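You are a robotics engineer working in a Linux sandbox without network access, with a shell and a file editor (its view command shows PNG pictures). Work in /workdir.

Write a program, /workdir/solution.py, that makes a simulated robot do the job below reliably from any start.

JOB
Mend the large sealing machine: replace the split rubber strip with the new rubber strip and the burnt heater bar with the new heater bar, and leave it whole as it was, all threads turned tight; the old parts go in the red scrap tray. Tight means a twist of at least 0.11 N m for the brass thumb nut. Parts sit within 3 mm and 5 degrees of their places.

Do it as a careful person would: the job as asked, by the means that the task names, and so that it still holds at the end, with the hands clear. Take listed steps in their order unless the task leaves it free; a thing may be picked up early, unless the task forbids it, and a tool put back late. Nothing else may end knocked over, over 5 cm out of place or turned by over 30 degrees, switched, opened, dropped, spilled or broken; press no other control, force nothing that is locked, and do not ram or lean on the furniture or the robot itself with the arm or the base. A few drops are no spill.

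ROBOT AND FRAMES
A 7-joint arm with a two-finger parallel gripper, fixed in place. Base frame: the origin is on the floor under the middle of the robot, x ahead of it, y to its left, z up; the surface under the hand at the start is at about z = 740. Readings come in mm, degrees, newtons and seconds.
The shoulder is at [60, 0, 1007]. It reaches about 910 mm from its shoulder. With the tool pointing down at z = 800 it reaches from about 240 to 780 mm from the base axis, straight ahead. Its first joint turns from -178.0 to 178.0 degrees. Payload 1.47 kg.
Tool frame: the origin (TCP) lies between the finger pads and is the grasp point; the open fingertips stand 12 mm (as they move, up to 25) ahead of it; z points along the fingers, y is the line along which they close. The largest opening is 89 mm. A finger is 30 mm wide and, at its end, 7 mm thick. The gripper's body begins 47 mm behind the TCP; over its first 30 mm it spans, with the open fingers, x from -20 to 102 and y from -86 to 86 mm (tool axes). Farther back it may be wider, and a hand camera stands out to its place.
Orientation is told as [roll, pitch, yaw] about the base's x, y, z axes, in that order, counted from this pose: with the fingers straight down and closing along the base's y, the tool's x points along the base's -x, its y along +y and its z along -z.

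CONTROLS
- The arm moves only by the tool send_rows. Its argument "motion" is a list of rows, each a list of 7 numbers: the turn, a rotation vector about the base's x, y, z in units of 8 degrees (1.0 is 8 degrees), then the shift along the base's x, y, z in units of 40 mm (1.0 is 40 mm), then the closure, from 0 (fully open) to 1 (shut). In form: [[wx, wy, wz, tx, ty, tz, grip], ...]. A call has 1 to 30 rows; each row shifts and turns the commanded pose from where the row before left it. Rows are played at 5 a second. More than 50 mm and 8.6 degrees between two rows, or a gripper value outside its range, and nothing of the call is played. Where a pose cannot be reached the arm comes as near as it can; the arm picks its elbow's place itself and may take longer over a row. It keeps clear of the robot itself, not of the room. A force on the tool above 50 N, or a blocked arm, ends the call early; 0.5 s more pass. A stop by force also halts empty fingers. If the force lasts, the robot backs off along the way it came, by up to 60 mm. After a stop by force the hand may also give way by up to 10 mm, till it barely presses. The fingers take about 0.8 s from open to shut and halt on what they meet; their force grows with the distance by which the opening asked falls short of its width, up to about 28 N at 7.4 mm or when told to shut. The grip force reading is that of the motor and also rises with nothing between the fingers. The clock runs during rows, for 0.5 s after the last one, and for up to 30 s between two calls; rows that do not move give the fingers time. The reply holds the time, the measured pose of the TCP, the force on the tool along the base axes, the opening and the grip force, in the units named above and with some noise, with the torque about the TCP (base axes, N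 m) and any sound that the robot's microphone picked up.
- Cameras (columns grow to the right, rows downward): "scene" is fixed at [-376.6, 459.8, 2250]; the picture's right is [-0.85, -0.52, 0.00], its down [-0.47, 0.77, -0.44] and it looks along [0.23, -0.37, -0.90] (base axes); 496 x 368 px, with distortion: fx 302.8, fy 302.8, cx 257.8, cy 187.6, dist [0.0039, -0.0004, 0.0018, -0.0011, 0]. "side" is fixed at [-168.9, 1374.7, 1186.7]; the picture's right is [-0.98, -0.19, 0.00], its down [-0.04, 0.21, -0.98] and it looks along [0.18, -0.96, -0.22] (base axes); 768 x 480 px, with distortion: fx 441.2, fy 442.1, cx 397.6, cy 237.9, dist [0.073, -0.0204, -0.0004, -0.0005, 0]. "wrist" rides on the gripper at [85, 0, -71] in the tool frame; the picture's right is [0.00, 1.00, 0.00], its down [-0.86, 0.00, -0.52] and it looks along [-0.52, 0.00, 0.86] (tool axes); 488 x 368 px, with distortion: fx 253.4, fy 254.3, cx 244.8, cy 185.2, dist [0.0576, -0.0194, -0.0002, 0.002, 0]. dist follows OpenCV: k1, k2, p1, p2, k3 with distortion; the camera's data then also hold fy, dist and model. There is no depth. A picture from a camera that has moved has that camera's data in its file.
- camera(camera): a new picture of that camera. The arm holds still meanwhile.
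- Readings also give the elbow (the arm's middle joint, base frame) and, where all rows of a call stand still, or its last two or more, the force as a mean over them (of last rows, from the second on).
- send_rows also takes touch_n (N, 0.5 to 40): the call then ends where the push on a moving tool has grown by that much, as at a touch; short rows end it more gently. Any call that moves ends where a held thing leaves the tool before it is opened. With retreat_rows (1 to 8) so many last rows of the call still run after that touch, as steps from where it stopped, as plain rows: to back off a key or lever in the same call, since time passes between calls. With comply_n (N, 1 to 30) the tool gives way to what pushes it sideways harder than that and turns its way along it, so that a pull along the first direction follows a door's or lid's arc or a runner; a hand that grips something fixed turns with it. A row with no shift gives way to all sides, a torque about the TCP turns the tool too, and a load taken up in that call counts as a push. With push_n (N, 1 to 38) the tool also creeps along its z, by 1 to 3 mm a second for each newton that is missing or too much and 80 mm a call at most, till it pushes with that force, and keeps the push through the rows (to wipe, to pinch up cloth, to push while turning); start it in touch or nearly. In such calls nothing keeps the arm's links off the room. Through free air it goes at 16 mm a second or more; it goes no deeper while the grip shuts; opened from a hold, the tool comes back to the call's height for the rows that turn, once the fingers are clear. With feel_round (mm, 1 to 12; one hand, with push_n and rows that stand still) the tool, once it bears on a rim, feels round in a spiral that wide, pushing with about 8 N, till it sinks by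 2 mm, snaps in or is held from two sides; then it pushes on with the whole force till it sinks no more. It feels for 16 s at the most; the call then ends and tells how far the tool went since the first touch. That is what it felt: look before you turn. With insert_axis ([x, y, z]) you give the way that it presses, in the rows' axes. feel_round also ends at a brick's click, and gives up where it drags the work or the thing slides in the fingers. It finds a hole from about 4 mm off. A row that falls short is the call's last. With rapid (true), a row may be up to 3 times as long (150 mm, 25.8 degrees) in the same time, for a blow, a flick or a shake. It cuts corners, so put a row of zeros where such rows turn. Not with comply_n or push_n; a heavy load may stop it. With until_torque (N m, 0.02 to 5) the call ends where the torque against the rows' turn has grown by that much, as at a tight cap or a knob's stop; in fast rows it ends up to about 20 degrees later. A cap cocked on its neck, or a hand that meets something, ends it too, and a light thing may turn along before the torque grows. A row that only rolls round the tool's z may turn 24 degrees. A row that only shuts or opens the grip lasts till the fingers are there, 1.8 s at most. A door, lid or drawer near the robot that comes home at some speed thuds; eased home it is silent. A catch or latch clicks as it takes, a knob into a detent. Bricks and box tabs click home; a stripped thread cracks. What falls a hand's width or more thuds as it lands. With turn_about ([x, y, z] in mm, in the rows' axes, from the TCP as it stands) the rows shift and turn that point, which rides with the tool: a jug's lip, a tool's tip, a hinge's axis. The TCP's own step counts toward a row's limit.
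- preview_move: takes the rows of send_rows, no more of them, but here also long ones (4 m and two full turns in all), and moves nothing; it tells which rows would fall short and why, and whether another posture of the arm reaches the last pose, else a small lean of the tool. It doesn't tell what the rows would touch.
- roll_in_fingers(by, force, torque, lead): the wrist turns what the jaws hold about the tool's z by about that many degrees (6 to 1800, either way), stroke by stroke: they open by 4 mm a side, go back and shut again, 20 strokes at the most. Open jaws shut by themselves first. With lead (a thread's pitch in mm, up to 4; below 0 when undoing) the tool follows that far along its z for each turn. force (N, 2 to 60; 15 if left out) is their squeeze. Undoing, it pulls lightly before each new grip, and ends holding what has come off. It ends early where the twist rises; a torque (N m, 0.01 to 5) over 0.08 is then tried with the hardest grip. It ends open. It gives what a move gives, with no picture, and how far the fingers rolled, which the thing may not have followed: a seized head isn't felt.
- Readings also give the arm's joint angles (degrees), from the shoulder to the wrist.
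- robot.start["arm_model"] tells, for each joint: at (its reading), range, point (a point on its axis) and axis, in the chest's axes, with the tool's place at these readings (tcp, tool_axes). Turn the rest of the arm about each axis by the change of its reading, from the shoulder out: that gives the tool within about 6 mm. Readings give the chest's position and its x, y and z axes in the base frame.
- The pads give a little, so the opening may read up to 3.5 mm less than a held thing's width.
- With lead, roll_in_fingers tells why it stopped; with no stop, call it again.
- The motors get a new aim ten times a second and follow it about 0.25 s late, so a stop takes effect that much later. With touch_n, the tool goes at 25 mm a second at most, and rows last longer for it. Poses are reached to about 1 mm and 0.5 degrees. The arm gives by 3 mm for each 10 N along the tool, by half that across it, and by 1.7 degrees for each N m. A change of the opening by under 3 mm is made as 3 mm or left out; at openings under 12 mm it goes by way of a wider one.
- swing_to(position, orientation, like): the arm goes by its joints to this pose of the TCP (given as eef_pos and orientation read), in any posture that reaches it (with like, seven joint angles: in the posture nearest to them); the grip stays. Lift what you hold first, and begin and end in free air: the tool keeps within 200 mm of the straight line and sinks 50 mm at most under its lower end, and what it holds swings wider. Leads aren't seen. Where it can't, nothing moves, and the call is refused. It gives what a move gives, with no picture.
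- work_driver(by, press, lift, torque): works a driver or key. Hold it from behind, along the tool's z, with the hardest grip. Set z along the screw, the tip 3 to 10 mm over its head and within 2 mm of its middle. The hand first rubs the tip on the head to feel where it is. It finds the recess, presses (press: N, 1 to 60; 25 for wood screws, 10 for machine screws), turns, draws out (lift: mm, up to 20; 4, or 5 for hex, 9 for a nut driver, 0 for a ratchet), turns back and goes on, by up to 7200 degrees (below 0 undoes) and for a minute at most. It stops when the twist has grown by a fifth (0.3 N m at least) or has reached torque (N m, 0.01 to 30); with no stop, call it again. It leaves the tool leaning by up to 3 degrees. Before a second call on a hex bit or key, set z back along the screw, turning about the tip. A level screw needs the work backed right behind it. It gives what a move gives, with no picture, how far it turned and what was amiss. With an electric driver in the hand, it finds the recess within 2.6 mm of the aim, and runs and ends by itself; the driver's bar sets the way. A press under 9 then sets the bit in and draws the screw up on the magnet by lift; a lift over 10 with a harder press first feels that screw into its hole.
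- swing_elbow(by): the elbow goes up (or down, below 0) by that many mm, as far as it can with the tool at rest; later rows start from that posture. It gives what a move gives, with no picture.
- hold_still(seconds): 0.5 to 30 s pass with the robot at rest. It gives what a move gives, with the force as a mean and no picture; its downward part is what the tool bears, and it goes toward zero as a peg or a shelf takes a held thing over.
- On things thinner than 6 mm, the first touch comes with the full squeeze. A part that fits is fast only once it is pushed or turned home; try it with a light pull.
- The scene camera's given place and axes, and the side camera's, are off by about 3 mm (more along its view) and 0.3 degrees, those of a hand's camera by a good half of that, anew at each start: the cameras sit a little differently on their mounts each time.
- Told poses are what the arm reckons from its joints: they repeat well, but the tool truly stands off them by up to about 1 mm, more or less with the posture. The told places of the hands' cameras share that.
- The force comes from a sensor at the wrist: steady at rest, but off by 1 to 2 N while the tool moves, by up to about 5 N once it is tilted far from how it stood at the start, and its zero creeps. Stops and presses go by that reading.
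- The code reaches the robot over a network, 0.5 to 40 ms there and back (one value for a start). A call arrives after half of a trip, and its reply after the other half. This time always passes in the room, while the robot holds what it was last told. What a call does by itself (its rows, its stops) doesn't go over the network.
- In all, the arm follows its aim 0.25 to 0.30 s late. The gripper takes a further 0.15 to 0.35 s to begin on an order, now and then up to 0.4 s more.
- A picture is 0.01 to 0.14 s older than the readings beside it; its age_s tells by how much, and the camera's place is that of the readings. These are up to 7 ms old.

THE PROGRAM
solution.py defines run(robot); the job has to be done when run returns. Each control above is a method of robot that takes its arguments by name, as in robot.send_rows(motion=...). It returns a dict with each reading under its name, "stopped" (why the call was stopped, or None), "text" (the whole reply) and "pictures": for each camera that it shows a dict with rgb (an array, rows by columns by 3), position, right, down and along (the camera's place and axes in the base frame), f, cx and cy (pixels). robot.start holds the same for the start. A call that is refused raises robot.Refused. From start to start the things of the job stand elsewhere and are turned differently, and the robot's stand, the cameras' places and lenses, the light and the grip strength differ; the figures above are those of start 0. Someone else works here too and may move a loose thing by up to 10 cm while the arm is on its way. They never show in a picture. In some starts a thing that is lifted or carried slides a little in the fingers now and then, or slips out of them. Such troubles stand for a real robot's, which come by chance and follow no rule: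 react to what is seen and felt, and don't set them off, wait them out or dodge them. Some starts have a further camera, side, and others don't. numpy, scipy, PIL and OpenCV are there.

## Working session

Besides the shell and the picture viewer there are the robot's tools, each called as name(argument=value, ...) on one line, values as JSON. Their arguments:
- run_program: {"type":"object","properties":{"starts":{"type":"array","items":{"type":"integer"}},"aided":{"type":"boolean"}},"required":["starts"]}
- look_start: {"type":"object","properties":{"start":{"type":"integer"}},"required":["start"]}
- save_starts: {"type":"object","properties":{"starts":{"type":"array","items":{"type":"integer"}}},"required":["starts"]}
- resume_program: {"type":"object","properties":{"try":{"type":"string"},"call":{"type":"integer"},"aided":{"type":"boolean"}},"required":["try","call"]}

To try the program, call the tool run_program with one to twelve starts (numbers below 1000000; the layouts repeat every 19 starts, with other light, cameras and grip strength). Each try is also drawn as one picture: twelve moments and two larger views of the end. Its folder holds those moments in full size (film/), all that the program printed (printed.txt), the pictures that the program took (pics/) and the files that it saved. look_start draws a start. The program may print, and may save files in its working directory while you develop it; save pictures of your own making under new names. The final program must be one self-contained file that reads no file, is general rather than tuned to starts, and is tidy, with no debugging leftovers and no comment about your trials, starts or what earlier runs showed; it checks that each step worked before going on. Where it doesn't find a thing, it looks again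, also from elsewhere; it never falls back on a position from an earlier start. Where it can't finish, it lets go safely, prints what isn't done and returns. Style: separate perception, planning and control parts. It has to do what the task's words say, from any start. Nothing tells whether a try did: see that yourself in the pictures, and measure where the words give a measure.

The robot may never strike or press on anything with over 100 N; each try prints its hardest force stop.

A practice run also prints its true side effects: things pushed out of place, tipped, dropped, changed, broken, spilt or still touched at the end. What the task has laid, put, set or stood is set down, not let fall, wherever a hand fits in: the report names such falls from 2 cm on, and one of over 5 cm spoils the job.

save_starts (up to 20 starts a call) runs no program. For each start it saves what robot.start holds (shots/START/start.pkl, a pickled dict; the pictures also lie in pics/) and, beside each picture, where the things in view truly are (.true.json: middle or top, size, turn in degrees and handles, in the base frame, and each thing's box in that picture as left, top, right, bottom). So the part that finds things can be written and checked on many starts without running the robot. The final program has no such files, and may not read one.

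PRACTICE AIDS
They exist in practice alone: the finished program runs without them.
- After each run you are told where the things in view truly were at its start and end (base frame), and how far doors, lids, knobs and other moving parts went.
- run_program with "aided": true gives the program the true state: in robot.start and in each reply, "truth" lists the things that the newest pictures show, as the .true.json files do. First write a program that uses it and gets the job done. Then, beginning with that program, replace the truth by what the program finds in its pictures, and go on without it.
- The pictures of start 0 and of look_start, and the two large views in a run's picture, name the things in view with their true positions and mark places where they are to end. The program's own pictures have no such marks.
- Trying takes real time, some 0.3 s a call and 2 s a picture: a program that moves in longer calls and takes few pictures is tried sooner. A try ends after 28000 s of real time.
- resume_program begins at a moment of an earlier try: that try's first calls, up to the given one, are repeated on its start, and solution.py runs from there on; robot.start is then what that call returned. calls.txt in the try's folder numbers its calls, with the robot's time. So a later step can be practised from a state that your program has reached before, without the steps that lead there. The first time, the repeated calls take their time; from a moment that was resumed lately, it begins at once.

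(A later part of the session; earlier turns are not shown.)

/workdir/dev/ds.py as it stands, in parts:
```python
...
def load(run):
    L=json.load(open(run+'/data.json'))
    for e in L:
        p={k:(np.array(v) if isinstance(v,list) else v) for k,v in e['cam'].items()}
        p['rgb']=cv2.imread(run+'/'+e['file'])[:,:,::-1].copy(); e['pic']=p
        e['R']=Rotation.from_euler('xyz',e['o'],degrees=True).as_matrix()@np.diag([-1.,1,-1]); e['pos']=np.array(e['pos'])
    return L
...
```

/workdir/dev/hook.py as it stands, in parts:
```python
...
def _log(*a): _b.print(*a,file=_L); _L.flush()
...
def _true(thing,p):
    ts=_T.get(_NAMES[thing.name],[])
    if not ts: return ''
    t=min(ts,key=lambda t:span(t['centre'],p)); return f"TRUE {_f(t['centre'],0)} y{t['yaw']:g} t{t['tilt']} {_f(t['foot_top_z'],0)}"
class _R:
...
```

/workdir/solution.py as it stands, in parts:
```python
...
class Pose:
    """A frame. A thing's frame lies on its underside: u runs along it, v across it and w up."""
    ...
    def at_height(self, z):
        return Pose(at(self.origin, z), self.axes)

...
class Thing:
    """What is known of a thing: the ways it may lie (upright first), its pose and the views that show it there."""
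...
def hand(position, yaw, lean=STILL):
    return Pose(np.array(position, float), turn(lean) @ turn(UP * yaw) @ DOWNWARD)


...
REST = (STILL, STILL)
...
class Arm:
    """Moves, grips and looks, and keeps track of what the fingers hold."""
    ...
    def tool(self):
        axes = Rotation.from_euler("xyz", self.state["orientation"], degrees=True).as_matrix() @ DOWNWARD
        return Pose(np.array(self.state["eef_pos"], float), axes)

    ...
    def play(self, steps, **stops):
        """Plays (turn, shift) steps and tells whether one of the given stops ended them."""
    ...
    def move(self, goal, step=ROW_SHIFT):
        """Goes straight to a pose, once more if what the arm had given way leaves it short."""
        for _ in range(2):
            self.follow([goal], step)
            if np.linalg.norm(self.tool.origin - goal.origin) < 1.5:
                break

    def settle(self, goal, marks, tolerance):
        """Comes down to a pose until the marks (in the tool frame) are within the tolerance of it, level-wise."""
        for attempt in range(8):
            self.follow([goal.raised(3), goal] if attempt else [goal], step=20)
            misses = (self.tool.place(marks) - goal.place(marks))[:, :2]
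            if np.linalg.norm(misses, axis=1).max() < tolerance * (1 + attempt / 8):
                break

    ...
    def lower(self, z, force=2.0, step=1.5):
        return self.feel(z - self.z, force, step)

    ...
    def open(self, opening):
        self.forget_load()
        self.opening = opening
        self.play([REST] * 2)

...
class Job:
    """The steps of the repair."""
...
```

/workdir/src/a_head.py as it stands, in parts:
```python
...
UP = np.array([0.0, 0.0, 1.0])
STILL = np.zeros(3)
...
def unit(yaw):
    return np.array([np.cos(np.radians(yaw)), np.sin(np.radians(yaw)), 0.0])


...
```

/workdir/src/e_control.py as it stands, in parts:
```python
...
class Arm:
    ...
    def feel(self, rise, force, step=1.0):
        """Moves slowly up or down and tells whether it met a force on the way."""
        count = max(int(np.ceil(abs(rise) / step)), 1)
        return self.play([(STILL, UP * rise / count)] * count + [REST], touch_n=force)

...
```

View /workdir/dev/a.png

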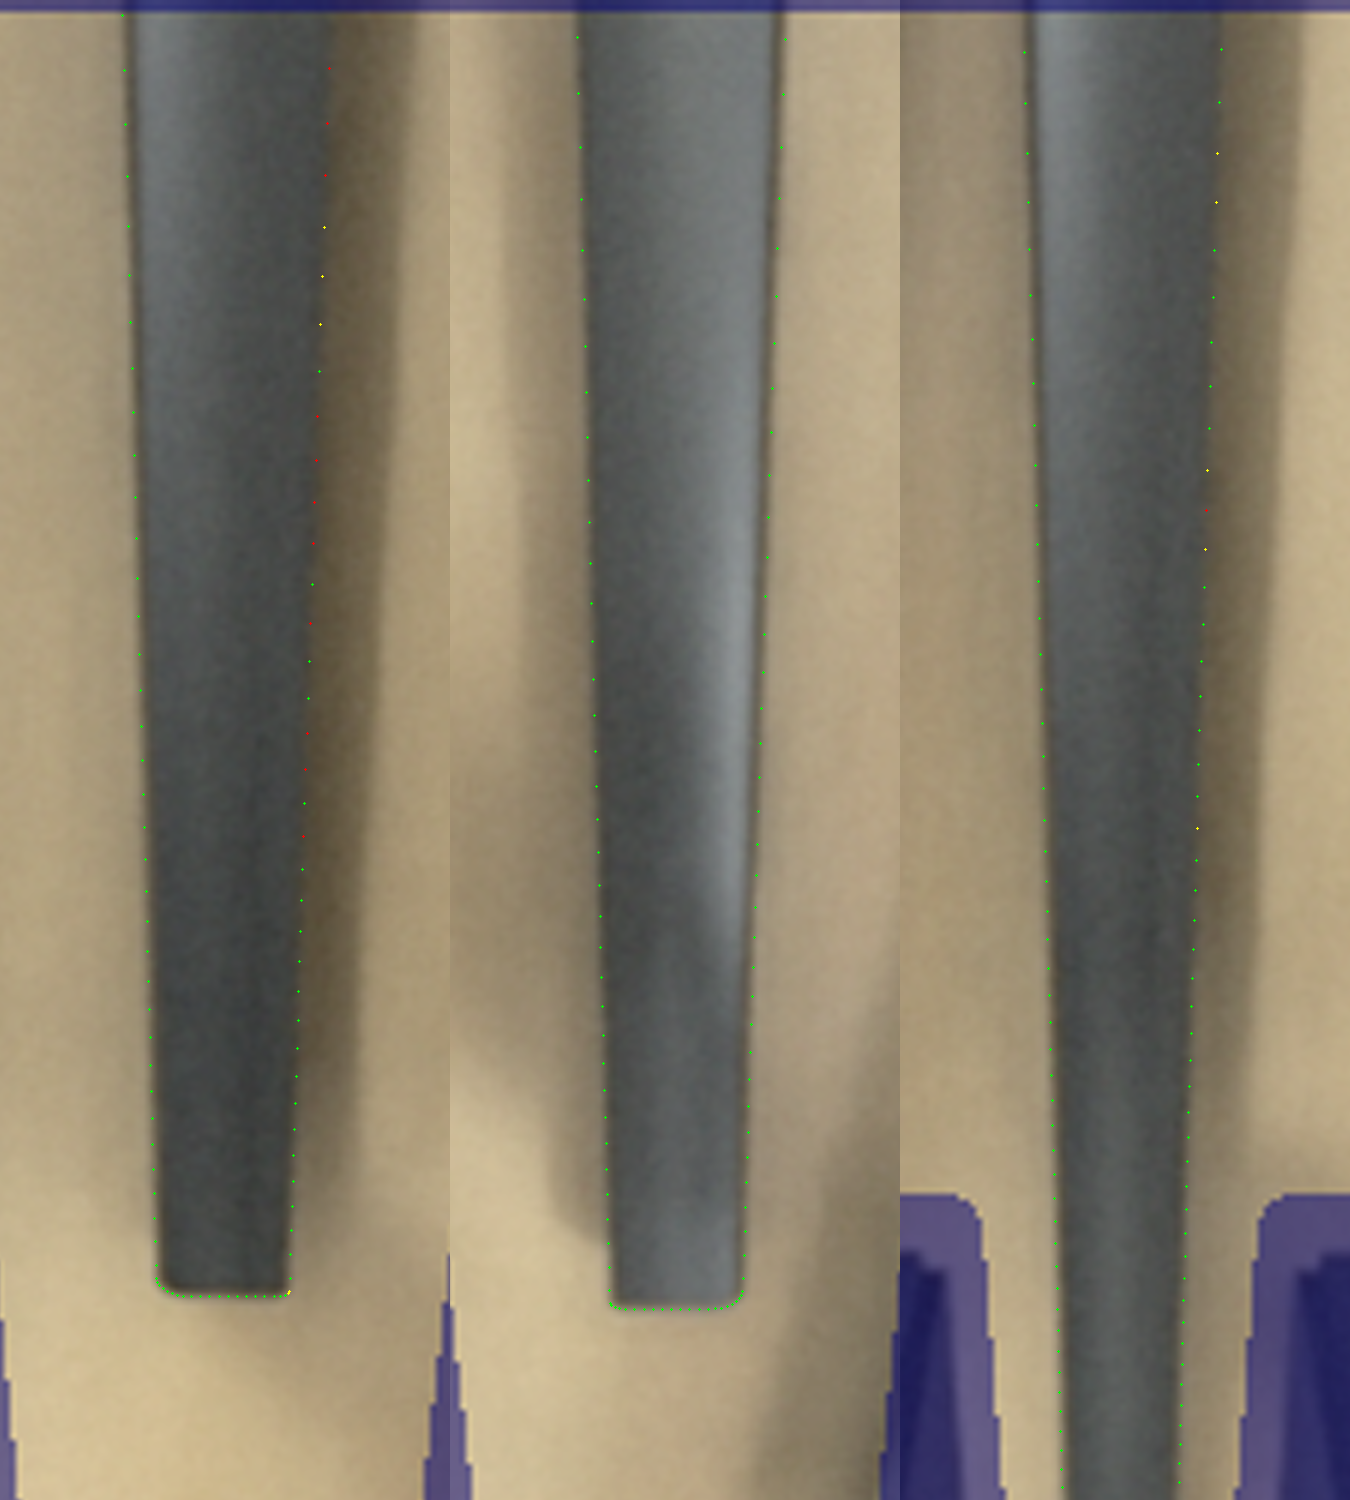

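```bash
cd /workdir && ls -l --time-style=full-iso runs/017_start*/v/001.png runs/017_start*/log.txt | cut -c30-; awk 'NR>=150 && NR<=170' runs/017_start3/log.txt | grep -v 'view' | grep -v '  fit v'| cut -c1-220; echo ......; awk 'NR>=555 && NR<=616' runs/017_start3/log.txt | grep -v 'view' | grep -v '2r d\[0.0 0.0 0.0\]'| cut -c1-220
```

```text
79 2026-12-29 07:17:18.704603938 +0000 runs/017_start2/log.txt
57 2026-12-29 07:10:23.699828936 +0000 runs/017_start2/v/001.png
92 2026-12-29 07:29:37.914246207 +0000 runs/017_start3/log.txt
04 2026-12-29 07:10:23.495828945 +0000 runs/017_start3/v/001.png
64 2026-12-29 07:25:46.461406609 +0000 runs/017_start6/log.txt
22 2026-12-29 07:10:24.511828899 +0000 runs/017_start6/v/001.png
   < follow 0.6 new strip 764.0 299.5 739.5 y73.1 foot -1 TRUE 764 300 745 y-107 t90 740 751
   . #82 2r d[-0.2 0.5 -0.3] t145 p 757.7 302.2 810.8 o 14.9 0.1 -106.9 F -0.8 0.4 0.0 T -0.05 -0.10 0.00 w 26.0 q7 -40   
   . #83 2r d[0.0 0.0 0.0] t146 p 757.8 302.2 810.9 o 14.9 0.1 -106.9 F -0.8 0.2 0.0 T -0.03 -0.10 0.01 w 26.0 q7 -40   
   > follow
   < follow 0.6 new strip 764.0 299.2 739.3 y73.0 foot -1 TRUE 764 300 745 y-107 t90 740 751
   . #85 2r d[0.0 -1.0 -32.7] t147 p 757.6 301.4 778.1 o 15.2 -0.3 -106.9 F -0.7 0.5 0.3 T -0.05 -0.08 0.02 w 26.0 q7 -39   
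   . #86 9r d[0.0 0.0 -11.9] touch t150 p 757.3 301.3 768.9 o 15.1 -0.3 -106.9 F -1.1 0.1 0.5 T -0.03 -0.11 0.04 w 26.0 q7 -39 stopped in row 8: the force on the tool chang  
   . #87 2r d[0.0 0.0 0.8] t150 p 757.4 301.2 770.5 o 15.2 -0.3 -106.9 F -0.8 0.4 0.0 T -0.07 -0.10 0.01 w 26.0 q7 -39   
PRINT something is in the fingers' way
> fit_strip
 . #88 2r d[0.0 0.0 0.0] t152 p 757.4 301.2 770.5 o 15.2 -0.3 -106.9 F -0.8 0.4 -0.1 T -0.07 -0.11 0.02 w 40.0 q7 -39   
......
  . #335 8r d[33.8 108.9 21.0] t576 p 624.9 100.1 815.0 o 0.0 -0.1 175.2 F 0.0 0.2 0.3 T -0.03 0.01 0.00 w 26.4 q7 15   
  > follow
     fit v38 n1 foot0 0.91 0.94 m0.86 z739.4 
     fit v38 n1 foot0 0.91 0.94 m0.78 z739.4 
  < follow 0.3 new heater bar 573.2 104.6 739.4 y175.3 foot 0 TRUE 574 105 746 y175 t0 740 753
  . #338 2r d[0.3 0.1 -0.4] t578 p 626.1 100.5 815.1 o 0.0 -0.1 175.2 F 0.1 -0.1 0.4 T 0.01 0.02 0.00 w 26.4 q7 15   
  > follow
     fit v39 n1 foot0 0.88 0.94 m0.71 z739.2 
     fit v39 n2 foot0 0.89 0.91 m1.00 z739.1 
  < follow 0.4 new heater bar 572.9 104.7 739.1 y175.3 foot 0 TRUE 574 105 746 y175 t0 740 753
  . #341 2r d[-1.4 -0.1 -33.1] t580 p 624.1 100.2 781.3 o 0.0 -0.1 175.2 F 0.4 0.0 0.4 T 0.01 0.06 0.00 w 26.4 q7 16   
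  . #342 9r d[0.0 0.0 -11.2] touch t582 p 624.5 100.4 770.6 o -0.1 0.0 175.7 F 0.3 0.1 0.3 T -0.01 0.03 -0.01 w 26.4 q7 15   
  . #344 3r d[0.0 0.0 12.0] t585 p 624.3 100.1 783.2 o -0.1 0.1 175.7 F 0.2 0.2 -0.5 T -0.04 -0.01 0.00 w 14.0 q7 15   TRUE 574 104 759 y176 t0 752 766
 > carry_over 20.0
  . #345 30r d[-164.4 282.0 40.3] t592 p 460.6 381.3 822.1 o 0.2 0.0 -96.5 F 0.2 0.3 -0.7 T 0.01 0.04 0.00 w 14.0 q7 -30   TRUE 455 331 798 y-97 t0 791 805
  . #346 4r d[0.0 0.0 -10.9] t593 p 460.0 381.7 811.3 o 0.2 0.0 -96.6 F 0.2 0.3 -0.8 T 0.02 0.03 0.00 w 14.0 q7 -29   TRUE 454 331 787 y-97 t0 781 794
 > line_up 18.0
    fit v40 n1 foot0 0.76 0.88 m1.20 z779.9 held -50.94 0.08 31.75 pitch -0.14 yaw -0.02 was -51.81 0.00 31.47
  > machine_here
     fit v40 n1 foot0 1.00 1.00 m0.06 z740.1 
  < machine_here local 0.02 -0.48 0.00 0.02
  . #349 2r d[-1.1 -0.5 -0.8] t595 p 459.6 380.6 811.3 o -0.3 -0.1 -96.1 F 0.4 0.1 -0.4 T 0.04 0.06 0.00 w 14.0 q7 -30   TRUE 454 330 787 y-96 t0 780 794
  . #350 4r d[-0.4 0.6 -0.5] t596 p 459.2 382.0 810.5 o -0.3 -0.1 -96.1 F 0.3 0.3 -0.7 T 0.02 0.05 0.00 w 14.0 q7 -30   TRUE 454 331 786 y-96 t0 780 793
  . #351 4r d[-0.0 -0.8 0.3] t597 p 459.5 380.9 811.0 o 0.2 0.1 -96.6 F 0.1 0.0 -0.7 T 0.06 0.02 -0.01 w 14.0 q7 -29   TRUE 454 330 787 y-97 t0 780 794
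  . #352 4r d[-0.3 0.3 -0.2] t599 p 459.1 380.7 810.7 o 0.3 -0.3 -96.1 F 0.2 0.2 -0.6 T 0.04 0.03 0.01 w 14.0 q7 -29   TRUE 453 330 787 y-96 t0 780 794
  . #353 4r d[0.1 0.5 0.1] t600 p 458.9 381.9 810.9 o -0.3 0.2 -96.6 F 0.2 0.2 -0.4 T 0.02 0.03 0.00 w 14.0 q7 -29   TRUE 453 331 787 y-97 t0 780 793
  . #354 4r d[0.3 -0.7 -0.1] t601 p 458.9 381.3 810.8 o -0.1 -0.3 -96.1 F 0.4 0.2 -0.5 T 0.03 0.06 0.01 w 14.0 q7 -30   TRUE 453 331 787 y-96 t0 780 794
  . #355 4r d[0.3 -0.1 0.0] t603 p 460.1 381.0 810.7 o 0.1 0.0 -96.4 F 0.1 0.0 -0.7 T 0.05 0.02 0.01 w 14.0 q7 -29   TRUE 454 330 787 y-96 t0 780 793
  . #356 4r d[-0.9 0.2 0.1] t604 p 458.6 380.9 810.4 o 0.1 -0.1 -96.4 F 0.3 0.0 -0.6 T 0.04 0.04 -0.01 w 14.0 q7 -29   TRUE 453 330 786 y-96 t0 780 793
 . #357 15r d[0.0 0.0 -9.6] touch t608 p 459.0 381.0 800.9 o 0.1 0.0 -96.4 F 0.5 0.1 -0.7 T 0.05 0.06 0.01 w 14.0 q7 -29   TRUE 453 330 777 y-96 t0 770 783
 . #358 12r d[0.0 0.0 -10.1] touch t610 p 458.9 381.6 794.7 o 0.1 0.1 -96.3 F -0.1 -1.0 1.5 T 0.15 0.07 0.04 w 14.0 q7 -29 stopped in row 12: the force on the tool chan  TRUE 453 331 770 y-96 t0 764 777
 > push_home new heater bar 12
  . #360 2r d[0.0 0.0 16.4] t613 p 459.3 381.5 811.4 o 0.1 0.0 -96.3 F 0.4 0.2 0.3 T -0.02 0.06 0.00 w 26.4 q7 -29   
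  . #362 6r d[3.7 28.6 -6.2] t616 p 463.0 409.9 804.5 o 0.1 0.0 -96.3 F 0.3 0.3 0.2 T -0.03 0.06 0.00 w 0.0 q7 -27   
  . #363 8r d[0.0 0.0 -9.3] touch t618 p 462.8 410.0 801.3 o 0.1 0.0 -96.3 F 0.5 0.4 0.8 T -0.02 0.04 0.00 w 0.0 q7 -27 stopped in row 5: the force on the tool chang  
  . #364 2r d[0.0 0.0 -2.0] t618 p 462.8 410.0 801.2 o 0.1 0.0 -96.3 F -0.5 -0.9 4.0 T -0.05 0.10 0.00 w 0.0 q7 -27   
  . #365 2r d[0.0 0.0 -2.0] t619 p 463.1 410.2 801.1 o 0.1 0.0 -96.3 F -1.4 -1.9 7.2 T -0.09 0.13 0.00 w 0.0 q7 -27   
  . #366 2r d[0.0 0.0 -2.0] t620 p 463.8 410.6 800.9 o 0.2 0.1 -96.3 F -1.3 -3.1 10.5 T -0.12 0.18 0.01 w 0.0 q7 -27   
  . #367 2r d[0.0 0.0 -2.0] t621 p 463.8 410.7 800.9 o 0.2 0.1 -96.3 F -2.9 -4.5 14.0 T -0.17 0.18 0.00 w 0.0 q7 -27   
  . #368 2r d[0.0 0.0 6.6] t622 p 463.5 410.7 801.1 o 0.2 0.1 -96.3 F 1.8 0.5 2.9 T -0.03 0.05 0.00 w 0.0 q7 -27   
  . #369 2r d[-0.5 -0.6 7.1] t623 p 462.2 409.2 805.9 o -0.3 -0.1 -96.3 F 0.4 0.2 0.2 T -0.03 0.07 -0.01 w 0.0 q7 -27   
  . #370 2r d[0.8 0.9 2.3] t624 p 462.9 410.6 809.0 o -0.3 -0.1 -96.3 F 0.2 0.2 0.1 T -0.03 0.04 -0.01 w 0.0 q7 -28   
  . #371 10r d[-17.5 -159.5 -3.6] t626 p 445.2 251.8 804.9 o 0.1 0.0 -96.3 F 0.1 0.2 0.2 T -0.03 0.01 0.00 w 0.0 q7 -43   
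  . #372 8r d[0.0 0.0 -9.5] touch t628 p 445.8 250.8 801.0 o 0.1 0.0 -96.3 F 0.2 0.2 0.3 T -0.03 0.04 0.00 w 0.0 q7 -43 stopped in row 5: the force on the tool chang  
  . #373 2r d[0.0 0.0 -2.0] t629 p 446.2 251.1 800.8 o 0.2 0.0 -96.2 F -0.4 -0.2 4.0 T -0.04 0.08 0.00 w 0.0 q7 -43   
  . #374 2r d[0.0 0.0 -2.0] t630 p 446.6 251.4 800.6 o 0.2 0.0 -96.2 F -2.1 -1.3 8.2 T -0.06 0.12 0.01 w 0.0 q7 -43   
  . #375 2r d[0.0 0.0 -2.0] t631 p 446.6 251.5 800.5 o 0.2 0.0 -96.2 F -3.1 -2.7 12.4 T -0.06 0.18 0.02 w 0.0 q7 -43   
  . #376 2r d[0.0 0.0 4.5] t632 p 446.4 251.5 800.6 o 0.2 0.0 -96.3 F 1.6 0.3 2.7 T -0.04 0.01 0.01 w 0.0 q7 -43   
  . #377 2r d[-1.0 -0.4 7.8] t633 p 444.1 251.1 807.3 o 0.1 0.0 -96.2 F 0.2 0.0 0.0 T 0.00 0.03 -0.01 w 0.0 q7 -44   
  . #378 2r d[1.3 -0.0 1.1] t634 p 445.4 250.4 808.1 o -0.4 -0.2 -96.8 F 0.2 0.3 0.1 T -0.04 0.03 -0.01 w 0.0 q7 -44   
PRINT the new bar does not lie home
> fit_bar
```

```bash
cd /workdir && sed -n '355,360p' runs/017_start3/calls.txt | cut -c1-200; cat >> dev/hook.py <<'E'
# snapshots and resuming
import json as _js
def _things(b): return [b.machine,b.tray,b.new_strip,b.old_strip,b.new_bar,b.old_bar,b.nuts[1],b.nuts[-1]]
def _pp(p): return None if p is None else (p.origin,p.axes)
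def _up(p): return None if p is None else Pose(*p)
def _snap(job,k):
    a,b=job.arm,job.bench; T=_things(b)
    d=dict(call=_cnt[0],opening=a.opening,mount=a.mount.copy(),load=T.index(a.load) if a.load else None,held=_pp(a.held),truth=dict(_T),
      things=[{**{n:x for n,x in vars(t).items() if n not in('shapes','shape','pose','views')},'pose':_pp(t.pose),'shape':[i for i,s in enumerate(t.shapes) if s is t.shape]} for t in T])
    _pk.dump(d,open(f'state{k}.pkl','wb')); _log(f'STEP {k} at call {_cnt[0]}')
def _restore(job,run,k):
    d=_pk.load(open(f'/workdir/runs/{run}/state{k}.pkl','rb')); a,b=job.arm,job.bench; T=_things(b)
    _cnt[0]=d['call']; a.opening=d['opening']; a.mount[:]=d['mount']; a.load=None if d['load'] is None else T[d['load']]; a.held=_up(d['held']); _T.update(d['truth'])
    for t,x in zip(T,d['things']):
        vars(t).update(x); t.pose=_up(x['pose']); t.shape=t.shapes[x['shape'][0]] if x['shape'] else None
_CFG=dict(resume=None,stop=99,exp=None)
_steps=Job.steps
def _st(self):
    S=_steps(self); k0=0
    if _CFG['resume']: _restore(self,*_CFG['resume']); k0=_CFG['resume'][1]
    if _CFG['exp']: return [('experiment',lambda:_CFG['exp'](self))]
    seen=set()
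    def mk(k,f):
        def g():
            if k not in seen: seen.add(k); _snap(self,k)
            return f()
        return g
    return [(n,mk(k,f)) for k,(n,f) in enumerate(S) if k0<=k<_CFG['stop']]
Job.steps=_st
E
cat > build.sh <<'E'
#!/bin/bash
# build.sh [dev [extra file]]: joins the sources into solution.py
cd /workdir; cat src/[a-f]_*.py > solution.py
[ "$1" = dev ] && cat dev/hook.py $2 >> solution.py
python -m py_compile solution.py && wc -l solution.py
E
cat > dev/exp.py <<'E'
def run(robot):
    R=_R(robot); arm=Arm(R); arm.opening=0.0
    z0=arm.z
    for k,(dx,dy,dyaw) in enumerate([(0,0,0),(0.7,0,0),(-0.7,0,0),(0,-1.2,0),(0,0,0.3),(0.5,0.2,-0.3)]):
        if k:
            arm.move(arm.tool.at_height(799)); arm.settle(hand((459.0+dx,381.2+dy,797),-96.3+dyaw),np.zeros((1,3)),0.3)
            arm.lower(790,force=2,step=.7)
        arm.play([REST]*3,push_n=10,feel_round=2)
        _log(arm.state['text'][-500:])
        _log(_true(Thing('new heater bar',()),arm.tool.origin))
E
./build.sh dev dev/exp.py
```

```text
355 602.7 s send_rows
356 604.0 s send_rows
357 607.5 s send_rows
358 610.5 s send_rows
359 612.0 s send_rows
360 613.0 s send_rows
1482 solution.py
```

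resume_program(try="017_start3", call=358, aided=true)

```text
start 3: the program crashed; ended at 650 s after 10 calls; force stops 1, the hardest at 50 N; side effects: vs heater is still touched; picture: runs/018_start3/film.png
truly, at the start (base frame, mm): large vacuum sealer middle [482.0, 327.0, 758.0], turned -96.0 degrees; new heater bar middle [574.0, 105.0, 746.0], turned 175.0 degrees; brass thumb nut middle [468.0, 452.0, 773.0], turned -96.0 degrees; brass thumb nut middle [441.0, 209.0, 773.0], turned -96.0 degrees; foam ring middle [496.0, 326.0, 768.0], turned -96.0 degrees; foam ring middle [572.0, 317.0, 768.0], turned -96.0 degrees; new rubber strip middle [764.0, 300.0, 745.0], turned -107.0 degrees; split rubber strip middle [613.0, 313.0, 767.0], turned -96.0 degrees; burnt heater bar middle [454.0, 330.0, 767.0], turned -96.0 degrees; scrap top [592.0, 10.0, 744.0], turned -92.0 degrees; white card box right lid wing middle [472.0, 598.0, 741.0], turned to 0.0 degrees (shut 90.0, open 0.0)
truly, at the end (base frame, mm): large vacuum sealer middle [481.0, 328.0, 758.0], turned -97.0 degrees; new heater bar middle [453.0, 330.0, 768.0], turned -96.0 degrees; brass thumb nut middle [509.0, 449.0, 773.0], turned -32.0 degrees; brass thumb nut middle [480.0, 203.0, 773.0], turned -102.0 degrees; foam ring middle [495.0, 326.0, 768.0], turned -97.0 degrees; foam ring middle [570.0, 317.0, 768.0], turned -97.0 degrees; new rubber strip middle [612.0, 313.0, 767.0], turned 83.0 degrees; split rubber strip middle [594.0, 45.0, 751.0], turned 179.0 degrees; burnt heater bar middle [593.0, -9.0, 750.0], turned 178.0 degrees; scrap top [592.0, 13.0, 744.0], turned -92.0 degrees; large sealer lid middle [584.0, 316.0, 752.0], turned to 180.0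 degrees (shut 0.0, open 180.0); white card box lid flap middle [563.0, 519.0, 741.0], turned to 0.0 degrees (shut 90.0, open 0.0); white card box right lid wing middle [472.0, 598.0, 741.0], turned to 0.0 degrees (shut 90.0, open 0.0); white card box lid middle [563.0, 600.0, 741.0], turned to 0.0 degrees (shut 90.0, open 0.0); white card box left lid wing middle [654.0, 598.0, 741.0], turned to 0.0 degrees (shut 90.0, open 0.0); white card box right back ear middle [463.0, 687.0, 741.0], turned to 0.0 degrees (shut 90.0, open 0.0)
truly, parts that move: white card box right lid wing turns from 90 (shut) to 0 (open) degrees: 0 at the start, 0 to 0 on the way, 0 at the end; large sealer lid turns from 0 (shut) to 180 (open) degrees: 180 at the start, 180 to 180 on the way, 180 at the end; white card box lid flap turns from 90 (shut) to 0 (open) degrees: 0 at the start, 0 to 0 on the way, 0 at the end; white card box lid turns from 90 (shut) to 0 (open) degrees: 0 at the start, 0 to 0 on the way, 0 at the end; white card box left lid wing turns from 90 (shut) to 0 (open) degrees: 0 at the start, 0 to 0 on the way, 0 at the end; white card box right back ear turns from 90 (shut) to 0 (open) degrees: 0 at the start, 0 to 0 on the way, 0 at the end
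Traceback (most recent call last):
  File "solution.py", line 1480, in run
    arm.play([REST]*3,push_n=10,feel_round=2)
    ~~~~~~~~^^^^^^^^^^^^^^^^^^^^^^^^^^^^^^^^^
  File "solution.py", line 759, in play
    raise Trouble(f"the arm was stopped: {self.state['stopped']}")
<run_path>.Trouble: the arm was stopped: stopped in row 3: the force on the tool passed its limit at 50 N (the readings are from after the stop); the commanded pose is now the measured one
```

```bash
cd /workdir && cut -c1-330 runs/018_start3/log.txt
```

```text
. #1 3r d[0.0 0.0 0.0] push_ feel_ t628 p 459.1 381.5 790.5 o 0.4 -1.6 -98.7 F 1.4 -8.0 9.1 T -0.11 0.05 0.78 w 15.2 q7 -25  {'the tool went since the first touch': [-0.1, -0.1, -4.0]} 
f_pos: [459.1, 381.5, 790.5]
orientation: [0.4, -1.6, -98.7]
wrist_force: [1.4, -8.0, 9.1]
mean force: [1.27, -1.65, 7.28]
ft_torque: [-0.11, 0.05, 0.78]
width: 15.2
grip_force: 27.6
joint angles: [24.4, 31.7, 21.9, 106.9, -17.7, 45.8, -25.4]
elbow: [230.0, 98.0, 1230.9]
joints allow a turn about the tool's z of: [240.0, -170.0]
the tool went since the first touch: [-0.1, -0.1, -4.0]
chest position: [0.0, -0.4, 1007.0]
chest axes: [[1.0, 0.0, 0.0001], [0.0, 1.0, 0.0003], [-0.0001, -0.0003, 1.0]]
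TRUE 453 330 768 y-96 t0 761 774
. #2 2r d[0.0 0.0 8.5] t629 p 458.2 383.4 794.3 o 0.7 -1.5 -98.6 F 5.0 -2.8 -0.5 T -0.11 -0.13 0.90 w 15.2 q7 -25   
. #3 2r d[0.9 -1.9 4.7] t630 p 458.7 382.7 798.8 o 0.2 -1.3 -98.6 F 5.0 -1.2 -1.3 T 0.05 -0.12 0.86 w 15.2 q7 -26   
. #4 2r d[1.0 -1.5 -1.8] t630 p 458.6 382.5 797.9 o -0.3 -0.4 -97.1 F 3.3 0.4 -0.2 T -0.22 -0.05 0.36 w 14.4 q7 -28   
. #5 4r d[1.1 -1.3 -0.9] t632 p 458.5 382.0 797.8 o -0.3 -0.2 -96.7 F 1.3 1.2 1.4 T -0.30 0.05 0.06 w 14.0 q7 -29   
. #6 4r d[1.2 -0.8 -0.8] t633 p 458.8 381.2 797.2 o 0.2 -0.2 -96.4 F -0.1 1.7 1.8 T -0.38 0.11 -0.10 w 14.0 q7 -29   
. #7 4r d[0.9 0.0 -0.2] t634 p 460.0 380.8 796.5 o -0.2 0.1 -96.6 F -1.3 1.2 2.2 T -0.43 0.18 -0.15 w 14.0 q7 -29   
. #8 4r d[-0.3 0.4 0.5] t636 p 459.3 381.4 797.0 o 0.1 0.3 -96.4 F -0.9 1.7 1.3 T -0.30 0.09 -0.19 w 14.0 q7 -29   
. #9 11r d[0.0 0.0 -7.0] touch t638 p 459.8 381.3 790.3 o -0.2 -0.1 -96.5 F -0.5 -0.3 1.4 T -0.02 0.08 -0.17 w 14.0 q7 -29 stopped in row 11: the force on the tool chan  
. #10 3r d[0.0 0.0 0.0] push_ feel_ t650 p 458.9 380.8 789.3 o 0.0 0.0 -95.7 F -0.5 0.3 0.9 T -0.08 0.06 -0.48 w 14.4 q7 -29 stopped in row 3: the force on the tool passe {'the tool went since the first touch': [-0.9, -0.7, -0.8], 'stops so far': '1, the hardest at 50 N'} 
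```

```bash
cd /workdir && cat > dev/exp.py <<'E'
def run(robot):
    R=_R(robot); arm=Arm(R); arm.opening=0.0; B=Thing('new heater bar',())
    def wig(depth,ru,rv,ry,n=24):
        ax=arm.tool.axes; t=np.linspace(0,1,n+1); env=np.minimum(np.minimum(t*3,1),(1-t)*8)
        P=np.outer(env*ru*np.cos(t*6*np.pi),ax[:,0])+np.outer(env*rv*np.sin(t*6*np.pi),ax[:,1]); Y=env*ry*np.sin(t*10*np.pi)
        arm.play([(STILL,-depth*UP)]+[(UP*a,b) for a,b in zip(np.diff(Y),np.diff(P,axis=0))]+[REST])
    for k,(du,dv,dyaw) in enumerate([(0,0,0),(0,0.7,0),(0,-0.7,0),(-1.2,0,0),(0,0,0.3),(0.2,0.5,-0.3),(0.3,0,0),(-1,-.5,.2)]):
        _log('TEST',du,dv,dyaw)
        if k:
            arm.feel(798.5-arm.z,20); arm.settle(hand(np.array((459.0,381.0,797))+du*unit(83.7)+dv*unit(-6.3),-96.3+dyaw),np.zeros((1,3)),0.3)
            arm.lower(790,force=2,step=.7)
        for j in range(3):
            if arm.z<792.8: break
            wig(2.5 if j==0 else 0,1.3,1.1,.3)
            _log(_true(B,arm.tool.origin))
E
./build.sh dev dev/exp.py
```

```text
1487 solution.py
```

resume_program(try="017_start3", call=358, aided=true)

```text
start 3: the program ran to its end; ended at 731 s after 46 calls; force stops 0; side effects: vs heater is still touched; picture: runs/019_start3/film.png
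truly, at the start (base frame, mm): large vacuum sealer middle [482.0, 327.0, 758.0], turned -96.0 degrees; new heater bar middle [574.0, 105.0, 746.0], turned 175.0 degrees; brass thumb nut middle [468.0, 452.0, 773.0], turned -96.0 degrees; brass thumb nut middle [441.0, 209.0, 773.0], turned -96.0 degrees; foam ring middle [496.0, 326.0, 768.0], turned -96.0 degrees; foam ring middle [572.0, 317.0, 768.0], turned -96.0 degrees; new rubber strip middle [764.0, 300.0, 745.0], turned -107.0 degrees; split rubber strip middle [613.0, 313.0, 767.0], turned -96.0 degrees; burnt heater bar middle [454.0, 330.0, 767.0], turned -96.0 degrees; scrap top [592.0, 10.0, 744.0], turned -92.0 degrees; white card box right lid wing middle [472.0, 598.0, 741.0], turned to 0.0 degrees (shut 90.0, open 0.0)
truly, at the end (base frame, mm): large vacuum sealer middle [481.0, 327.0, 758.0], turned -96.0 degrees; new heater bar middle [453.0, 330.0, 768.0], turned -96.0 degrees; brass thumb nut middle [508.0, 449.0, 773.0], turned -32.0 degrees; brass thumb nut middle [481.0, 202.0, 773.0], turned -101.0 degrees; foam ring middle [495.0, 326.0, 768.0], turned -96.0 degrees; foam ring middle [571.0, 318.0, 768.0], turned -96.0 degrees; new rubber strip middle [613.0, 313.0, 767.0], turned 84.0 degrees; split rubber strip middle [594.0, 45.0, 751.0], turned 179.0 degrees; burnt heater bar middle [593.0, -9.0, 750.0], turned 178.0 degrees; scrap top [592.0, 13.0, 744.0], turned -92.0 degrees; large sealer lid middle [584.0, 316.0, 752.0], turned to 180.0 degrees (shut 0.0, open 180.0); white card box lid flap middle [563.0, 519.0, 741.0], turned to 0.0 degrees (shut 90.0, open 0.0); white card box right lid wing middle [472.0, 598.0, 741.0], turned to 0.0 degrees (shut 90.0, open 0.0); white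 card box lid middle [563.0, 600.0, 741.0], turned to 0.0 degrees (shut 90.0, open 0.0); white card box left lid wing middle [654.0, 598.0, 741.0], turned to 0.0 degrees (shut 90.0, open 0.0); white card box right back ear middle [463.0, 687.0, 741.0], turned to 0.0 degrees (shut 90.0, open 0.0)
truly, parts that move: white card box right lid wing turns from 90 (shut) to 0 (open) degrees: 0 at the start, 0 to 0 on the way, 0 at the end; large sealer lid turns from 0 (shut) to 180 (open) degrees: 180 at the start, 180 to 180 on the way, 180 at the end; white card box lid flap turns from 90 (shut) to 0 (open) degrees: 0 at the start, 0 to 0 on the way, 0 at the end; white card box lid turns from 90 (shut) to 0 (open) degrees: 0 at the start, 0 to 0 on the way, 0 at the end; white card box left lid wing turns from 90 (shut) to 0 (open) degrees: 0 at the start, 0 to 0 on the way, 0 at the end; white card box right back ear turns from 90 (shut) to 0 (open) degrees: 0 at the start, 0 to 0 on the way, 0 at the end
```

```bash
cd /workdir && cut -c1-150 runs/019_start3/log.txt | grep -v ' [24]r d'
```

```text
TEST 0 0 0
. #1 26r d[-0.0 -0.0 -2.5] t616 p 459.2 381.4 791.8 o 0.2 0.0 -96.3 F 1.3 -1.2 0.2 T 0.07 0.01 0.05 w 14.0 q7 -28   
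TRUE 454 331 768 y-96 t0 761 775
TEST 0 0.7 0
. #2 8r d[0.0 0.0 6.7] touch t618 p 459.0 382.0 799.0 o 0.1 -0.1 -96.3 F 0.6 0.0 -0.5 T 0.01 0.06 0.03 w 14.0 q7 -29   
. #6 11r d[0.0 0.0 -7.0] touch t624 p 459.8 380.6 793.0 o -0.4 -0.3 -96.1 F 0.2 0.3 -0.6 T -0.03 0.02 0.00 w 14.0 q7 -29 stopped in row 9: the force o
. #7 26r d[-0.0 0.0 -2.5] t630 p 459.5 381.3 791.3 o 0.0 0.5 -96.1 F 0.1 -0.5 0.1 T 0.08 0.02 0.01 w 14.0 q7 -29   
TRUE 454 331 768 y-96 t0 761 774
TEST 0 -0.7 0
. #8 9r d[0.0 0.0 7.2] touch t632 p 459.4 381.3 798.1 o 0.0 0.4 -96.1 F 0.1 0.2 -0.8 T 0.02 0.00 -0.01 w 14.0 q7 -29   
. #11 12r d[0.0 0.0 -7.6] touch t636 p 458.6 381.2 794.9 o 0.1 0.1 -96.2 F 1.0 0.3 -0.1 T 0.07 0.03 -0.01 w 14.0 q7 -29 stopped in row 5: the force on
. #12 26r d[-0.0 -0.0 -2.5] t642 p 458.6 380.9 794.3 o 0.3 0.3 -96.3 F 0.9 -0.8 3.8 T 0.23 -0.02 0.05 w 14.0 q7 -29   
TRUE 453 330 770 y-96 t0 764 777
. #13 26r d[0.0 -0.0 0.0] t648 p 458.6 380.7 794.0 o 0.4 0.2 -96.2 F 1.7 -0.9 2.9 T 0.21 -0.05 0.12 w 14.0 q7 -29   
TRUE 453 330 770 y-96 t0 762 777
. #14 26r d[0.0 -0.0 0.0] t653 p 458.9 380.6 793.8 o 0.2 0.2 -96.2 F 2.7 -0.8 3.4 T -0.12 0.02 0.03 w 14.0 q7 -29   
TRUE 453 330 769 y-96 t1 761 777
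TEST -1.2 0 0
. #15 6r d[0.0 0.0 4.7] touch t655 p 458.6 380.4 794.3 o 0.2 0.2 -96.2 F 4.6 1.3 -2.9 T 0.14 -0.10 0.08 w 14.0 q7 -29   
. #19 13r d[0.0 0.0 -7.7] touch t660 p 459.0 380.1 797.5 o -0.2 -0.1 -96.5 F 0.3 1.0 0.3 T 0.01 0.05 0.02 w 14.0 q7 -29 stopped in row 3: the force on
. #20 26r d[0.0 0.0 -2.5] t666 p 458.7 380.2 795.5 o 0.0 0.1 -96.3 F 0.5 0.8 -0.2 T -0.06 0.06 0.03 w 14.0 q7 -29   
TRUE 453 330 771 y-96 t0 764 779
. #21 26r d[0.0 -0.0 -0.0] t671 p 458.4 380.3 794.8 o 0.0 0.4 -96.2 F 0.8 0.8 -0.3 T 0.03 0.01 0.08 w 14.0 q7 -29   
TRUE 453 330 771 y-96 t0 763 778
. #22 26r d[-0.0 -0.0 -0.0] t677 p 458.2 380.3 794.8 o 0.0 0.3 -96.1 F 0.7 0.9 -0.1 T -0.06 0.03 -0.03 w 14.0 q7 -29   
TRUE 453 330 771 y-96 t0 764 778
TEST 0 0 0.3
. #23 5r d[0.0 0.0 3.7] touch t679 p 458.6 379.9 798.8 o 0.0 0.4 -96.1 F 0.4 0.5 -0.6 T 0.00 0.05 0.00 w 14.0 q7 -30   
. #29 11r d[0.0 0.0 -6.8] touch t687 p 459.2 381.2 791.5 o 0.2 -0.2 -96.2 F 0.2 0.1 -0.5 T 0.04 0.04 0.01 w 14.0 q7 -28 stopped in row 10: the force o
TEST 0.2 0.5 -0.3
. #30 8r d[0.0 0.0 7.0] touch t689 p 459.0 381.2 798.3 o 0.2 -0.3 -96.2 F 0.3 0.1 -0.9 T 0.03 0.03 0.01 w 14.0 q7 -29   
. #33 11r d[0.0 0.0 -6.4] touch t694 p 459.7 381.5 794.3 o 0.2 -0.1 -96.6 F 0.5 0.2 -0.4 T 0.06 0.05 0.00 w 14.0 q7 -28 stopped in row 8: the force on
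. #34 26r d[0.0 0.0 -2.5] t699 p 459.8 381.4 793.7 o 0.4 0.4 -96.6 F 0.5 -1.1 3.8 T 0.31 -0.02 0.07 w 14.0 q7 -28   
TRUE 454 331 770 y-96 t1 762 777
. #35 26r d[0.0 -0.0 -0.0] t705 p 459.7 381.2 793.6 o 0.4 0.4 -96.6 F 2.7 0.1 3.0 T 0.27 -0.07 0.05 w 14.0 q7 -28   
TRUE 454 331 769 y-96 t1 761 777
. #36 26r d[0.0 -0.0 -0.0] t711 p 459.3 380.5 792.1 o 0.2 -0.1 -96.5 F 0.9 -0.1 -0.7 T 0.02 -0.03 0.17 w 14.0 q7 -28   
TRUE 454 330 768 y-96 t0 761 775
TEST 0.3 0 0
. #37 8r d[0.0 0.0 6.4] touch t713 p 459.4 380.9 798.7 o 0.2 -0.1 -96.7 F 0.3 0.1 -0.6 T 0.04 0.01 0.03 w 14.0 q7 -28   
. #42 12r d[0.0 0.0 -7.2] touch t721 p 459.3 381.2 791.3 o 0.1 -0.3 -96.3 F -0.3 -0.7 2.3 T -0.12 0.11 -0.05 w 14.0 q7 -28 stopped in row 11: the forc
TEST -1 -0.5 0.2
. #43 9r d[0.0 0.0 7.2] touch t723 p 459.2 381.0 798.9 o 0.0 0.3 -96.3 F 0.0 0.0 -0.7 T 0.04 -0.01 0.00 w 14.0 q7 -29   
. #45 10r d[0.0 0.0 -6.3] touch t726 p 458.4 380.1 794.1 o 0.1 -0.3 -96.3 F 0.5 0.3 0.2 T -0.08 0.05 0.02 w 14.0 q7 -29 stopped in row 6: the force on
. #46 26r d[-0.0 0.0 -2.5] t731 p 458.5 380.5 791.6 o 0.1 0.0 -96.2 F 1.0 0.7 -0.8 T 0.03 0.00 0.04 w 14.0 q7 -29   
TRUE 453 330 768 y-96 t0 761 774
```

```bash
cd /workdir && cat > dev/exp.py <<'E'
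def run(robot):
    R=_R(robot); arm=Arm(R); arm.opening=0.0; B=Thing('new heater bar',())
    def wig(depth,r,n=27):
        ax=arm.tool.axes; t=np.linspace(0,1,n+1); env=np.minimum(np.minimum(t*2,1),(1-t)*8)
        P=np.outer(env*r*np.cos(t*6*np.pi),ax[:,0])+np.outer(env*r*np.sin(t*6*np.pi),ax[:,1])
        arm.play([(STILL,-depth*UP)]+[(STILL,b) for b in np.diff(P,axis=0)]+[REST])
    C=np.array((453.6,330.1,0)); U=unit(83.7); V=unit(-6.3)
    for k,(du,dv,dyaw) in enumerate([(0,0,0),(0,0.8,0),(0,-0.8,0),(-.8,0,0),(0,0,0.4),(0.5,0.5,-0.3),(-.6,-.5,.2)]):
        _log('TEST',du,dv,dyaw)
        if k:
            arm.open(26); arm.move(hand(C+UP*806,-96.3)); arm.move(hand(C+UP*792,-96.3)); arm.opening=0; arm.play([REST]*2)
            arm.move(hand(C+UP*796.5,-96.3)); arm.settle(hand(C+UP*796.5+du*U+dv*V,-96.3+dyaw),np.zeros((1,3)),0.3)
            arm.lower(790,force=2,step=.7)
        arm.open(26); arm.move(arm.tool.at_height(810)); arm.open(0); _log(_true(B,arm.tool.origin))
        for u in (85,-85,85):
            arm.move(hand(C+u*U+UP*805,-96.3)); arm.lower(795); _log('  u',u,'z',arm.z)
            for j in range(2):
                if arm.z<798.9: break
                wig(2.5 if j==0 else 0,2.2); _log('  rub z',arm.z,arm.state['wrist_force'],_true(B,arm.tool.origin))
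            arm.move(arm.tool.at_height(808))
E
./build.sh dev dev/exp.py
```

```text
1492 solution.py
```

resume_program(try="017_start3", call=358, aided=true)

```text
start 3: the program ran to its end; ended at 879 s after 155 calls; force stops 0; side effects: none; picture: runs/020_start3/film.png
truly, at the start (base frame, mm): large vacuum sealer middle [482.0, 327.0, 758.0], turned -96.0 degrees; new heater bar middle [574.0, 105.0, 746.0], turned 175.0 degrees; brass thumb nut middle [468.0, 452.0, 773.0], turned -96.0 degrees; brass thumb nut middle [441.0, 209.0, 773.0], turned -96.0 degrees; foam ring middle [496.0, 326.0, 768.0], turned -96.0 degrees; foam ring middle [572.0, 317.0, 768.0], turned -96.0 degrees; new rubber strip middle [764.0, 300.0, 745.0], turned -107.0 degrees; split rubber strip middle [613.0, 313.0, 767.0], turned -96.0 degrees; burnt heater bar middle [454.0, 330.0, 767.0], turned -96.0 degrees; scrap top [592.0, 10.0, 744.0], turned -92.0 degrees; white card box right lid wing middle [472.0, 598.0, 741.0], turned to 0.0 degrees (shut 90.0, open 0.0)
truly, at the end (base frame, mm): large vacuum sealer middle [481.0, 327.0, 758.0], turned -96.0 degrees; new heater bar middle [453.0, 330.0, 767.0], turned -96.0 degrees; brass thumb nut middle [508.0, 449.0, 773.0], turned -32.0 degrees; brass thumb nut middle [481.0, 202.0, 773.0], turned -101.0 degrees; foam ring middle [495.0, 325.0, 768.0], turned -96.0 degrees; foam ring middle [571.0, 317.0, 768.0], turned -96.0 degrees; new rubber strip middle [613.0, 313.0, 767.0], turned 84.0 degrees; split rubber strip middle [594.0, 45.0, 751.0], turned 179.0 degrees; burnt heater bar middle [593.0, -9.0, 750.0], turned 178.0 degrees; scrap top [592.0, 13.0, 744.0], turned -92.0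 degrees; white card box lid flap middle [563.0, 519.0, 741.0], turned to 0.0 degrees (shut 90.0, open 0.0); large sealer lid middle [584.0, 316.0, 752.0], turned to 180.0 degrees (shut 0.0, open 180.0); white card box right lid wing middle [472.0, 598.0, 741.0], turned to 0.0 degrees (shut 90.0, open 0.0); white card box lid middle [563.0, 600.0, 741.0], turned to 0.0 degrees (shut 90.0, open 0.0); white card box left lid wing middle [654.0, 598.0, 741.0], turned to 0.0 degrees (shut 90.0, open 0.0); white card box right back ear middle [463.0, 687.0, 741.0], turned to 0.0 degrees (shut 90.0, open 0.0)
truly, parts that move: white card box right lid wing turns from 90 (shut) to 0 (open) degrees: 0 at the start, 0 to 0 on the way, 0 at the end; large sealer lid turns from 0 (shut) to 180 (open) degrees: 180 at the start, 180 to 180 on the way, 180 at the end; white card box lid flap turns from 90 (shut) to 0 (open) degrees: 0 at the start, 0 to 0 on the way, 0 at the end; white card box lid turns from 90 (shut) to 0 (open) degrees: 0 at the start, 0 to 0 on the way, 0 at the end; white card box left lid wing turns from 90 (shut) to 0 (open) degrees: 0 at the start, 0 to 0 on the way, 0 at the end; white card box right back ear turns from 90 (shut) to 0 (open) degrees: 0 at the start, 0 to 0 on the way, 0 at the end
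```

```bash
cd /workdir && cut -c1-150 runs/020_start3/log.txt | grep -v '^\. '
```

```text
TEST 0 0 0
TRUE 455 331 769 y-96 t13 761 777
  u 85 z 801.0
  rub z 798.4 [0.4, 0.1, 0.1] TRUE 454 331 767 y-96 t0 761 774
  u -85 z 798.6
  u 85 z 798.4
TEST 0 0.8 0
TRUE 453 331 769 y-96 t13 761 777
  u 85 z 800.5
  rub z 798.6 [0.3, 0.4, 0.3] TRUE 454 331 767 y-96 t0 761 774
  u -85 z 798.4
  u 85 z 798.4
TEST 0 -0.8 0
TRUE 454 330 769 y-96 t13 761 777
  u 85 z 801.0
  rub z 798.9 [0.4, 0.1, 0.5] TRUE 454 330 767 y-96 t0 761 774
  rub z 798.5 [0.4, -0.1, 0.6] TRUE 453 330 767 y-96 t0 761 774
  u -85 z 798.6
  u 85 z 798.4
TEST -0.8 0 0
TRUE 454 330 769 y-96 t1 761 777
  u 85 z 799.2
  rub z 799.1 [-0.5, -0.9, 4.7] TRUE 454 330 769 y-96 t1 761 777
  rub z 799.1 [-0.9, -2.1, 6.0] TRUE 454 330 769 y-96 t1 761 777
  u -85 z 800.9
  rub z 801.0 [0.3, 0.0, 4.7] TRUE 454 330 769 y-96 t1 761 777
  rub z 801.0 [0.5, -0.4, 4.8] TRUE 454 330 769 y-96 t1 761 777
  u 85 z 799.2
  rub z 798.3 [-1.2, -2.4, 5.8] TRUE 454 330 767 y-96 t0 761 774
TEST 0 0 0.4
TRUE 454 330 770 y-96 t0 764 777
  u 85 z 801.4
  rub z 800.6 [0.9, -2.0, 4.5] TRUE 455 330 769 y-96 t12 761 777
  rub z 800.6 [0.2, -1.3, 4.6] TRUE 455 330 769 y-96 t13 761 777
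  u -85 z 800.9
  rub z 798.8 [0.4, 0.1, 0.2] TRUE 453 330 767 y-96 t0 761 774
  u 85 z 798.5
TEST 0.5 0.5 -0.3
TRUE 453 330 769 y-96 t12 761 777
  u 85 z 798.5
  u -85 z 798.5
  u 85 z 798.4
TEST -0.6 -0.5 0.2
TRUE 454 329 769 y-96 t12 761 777
  u 85 z 800.7
  rub z 798.6 [0.2, -0.1, 0.2] TRUE 453 330 767 y-96 t0 761 774
  u -85 z 798.5
  u 85 z 798.5
```

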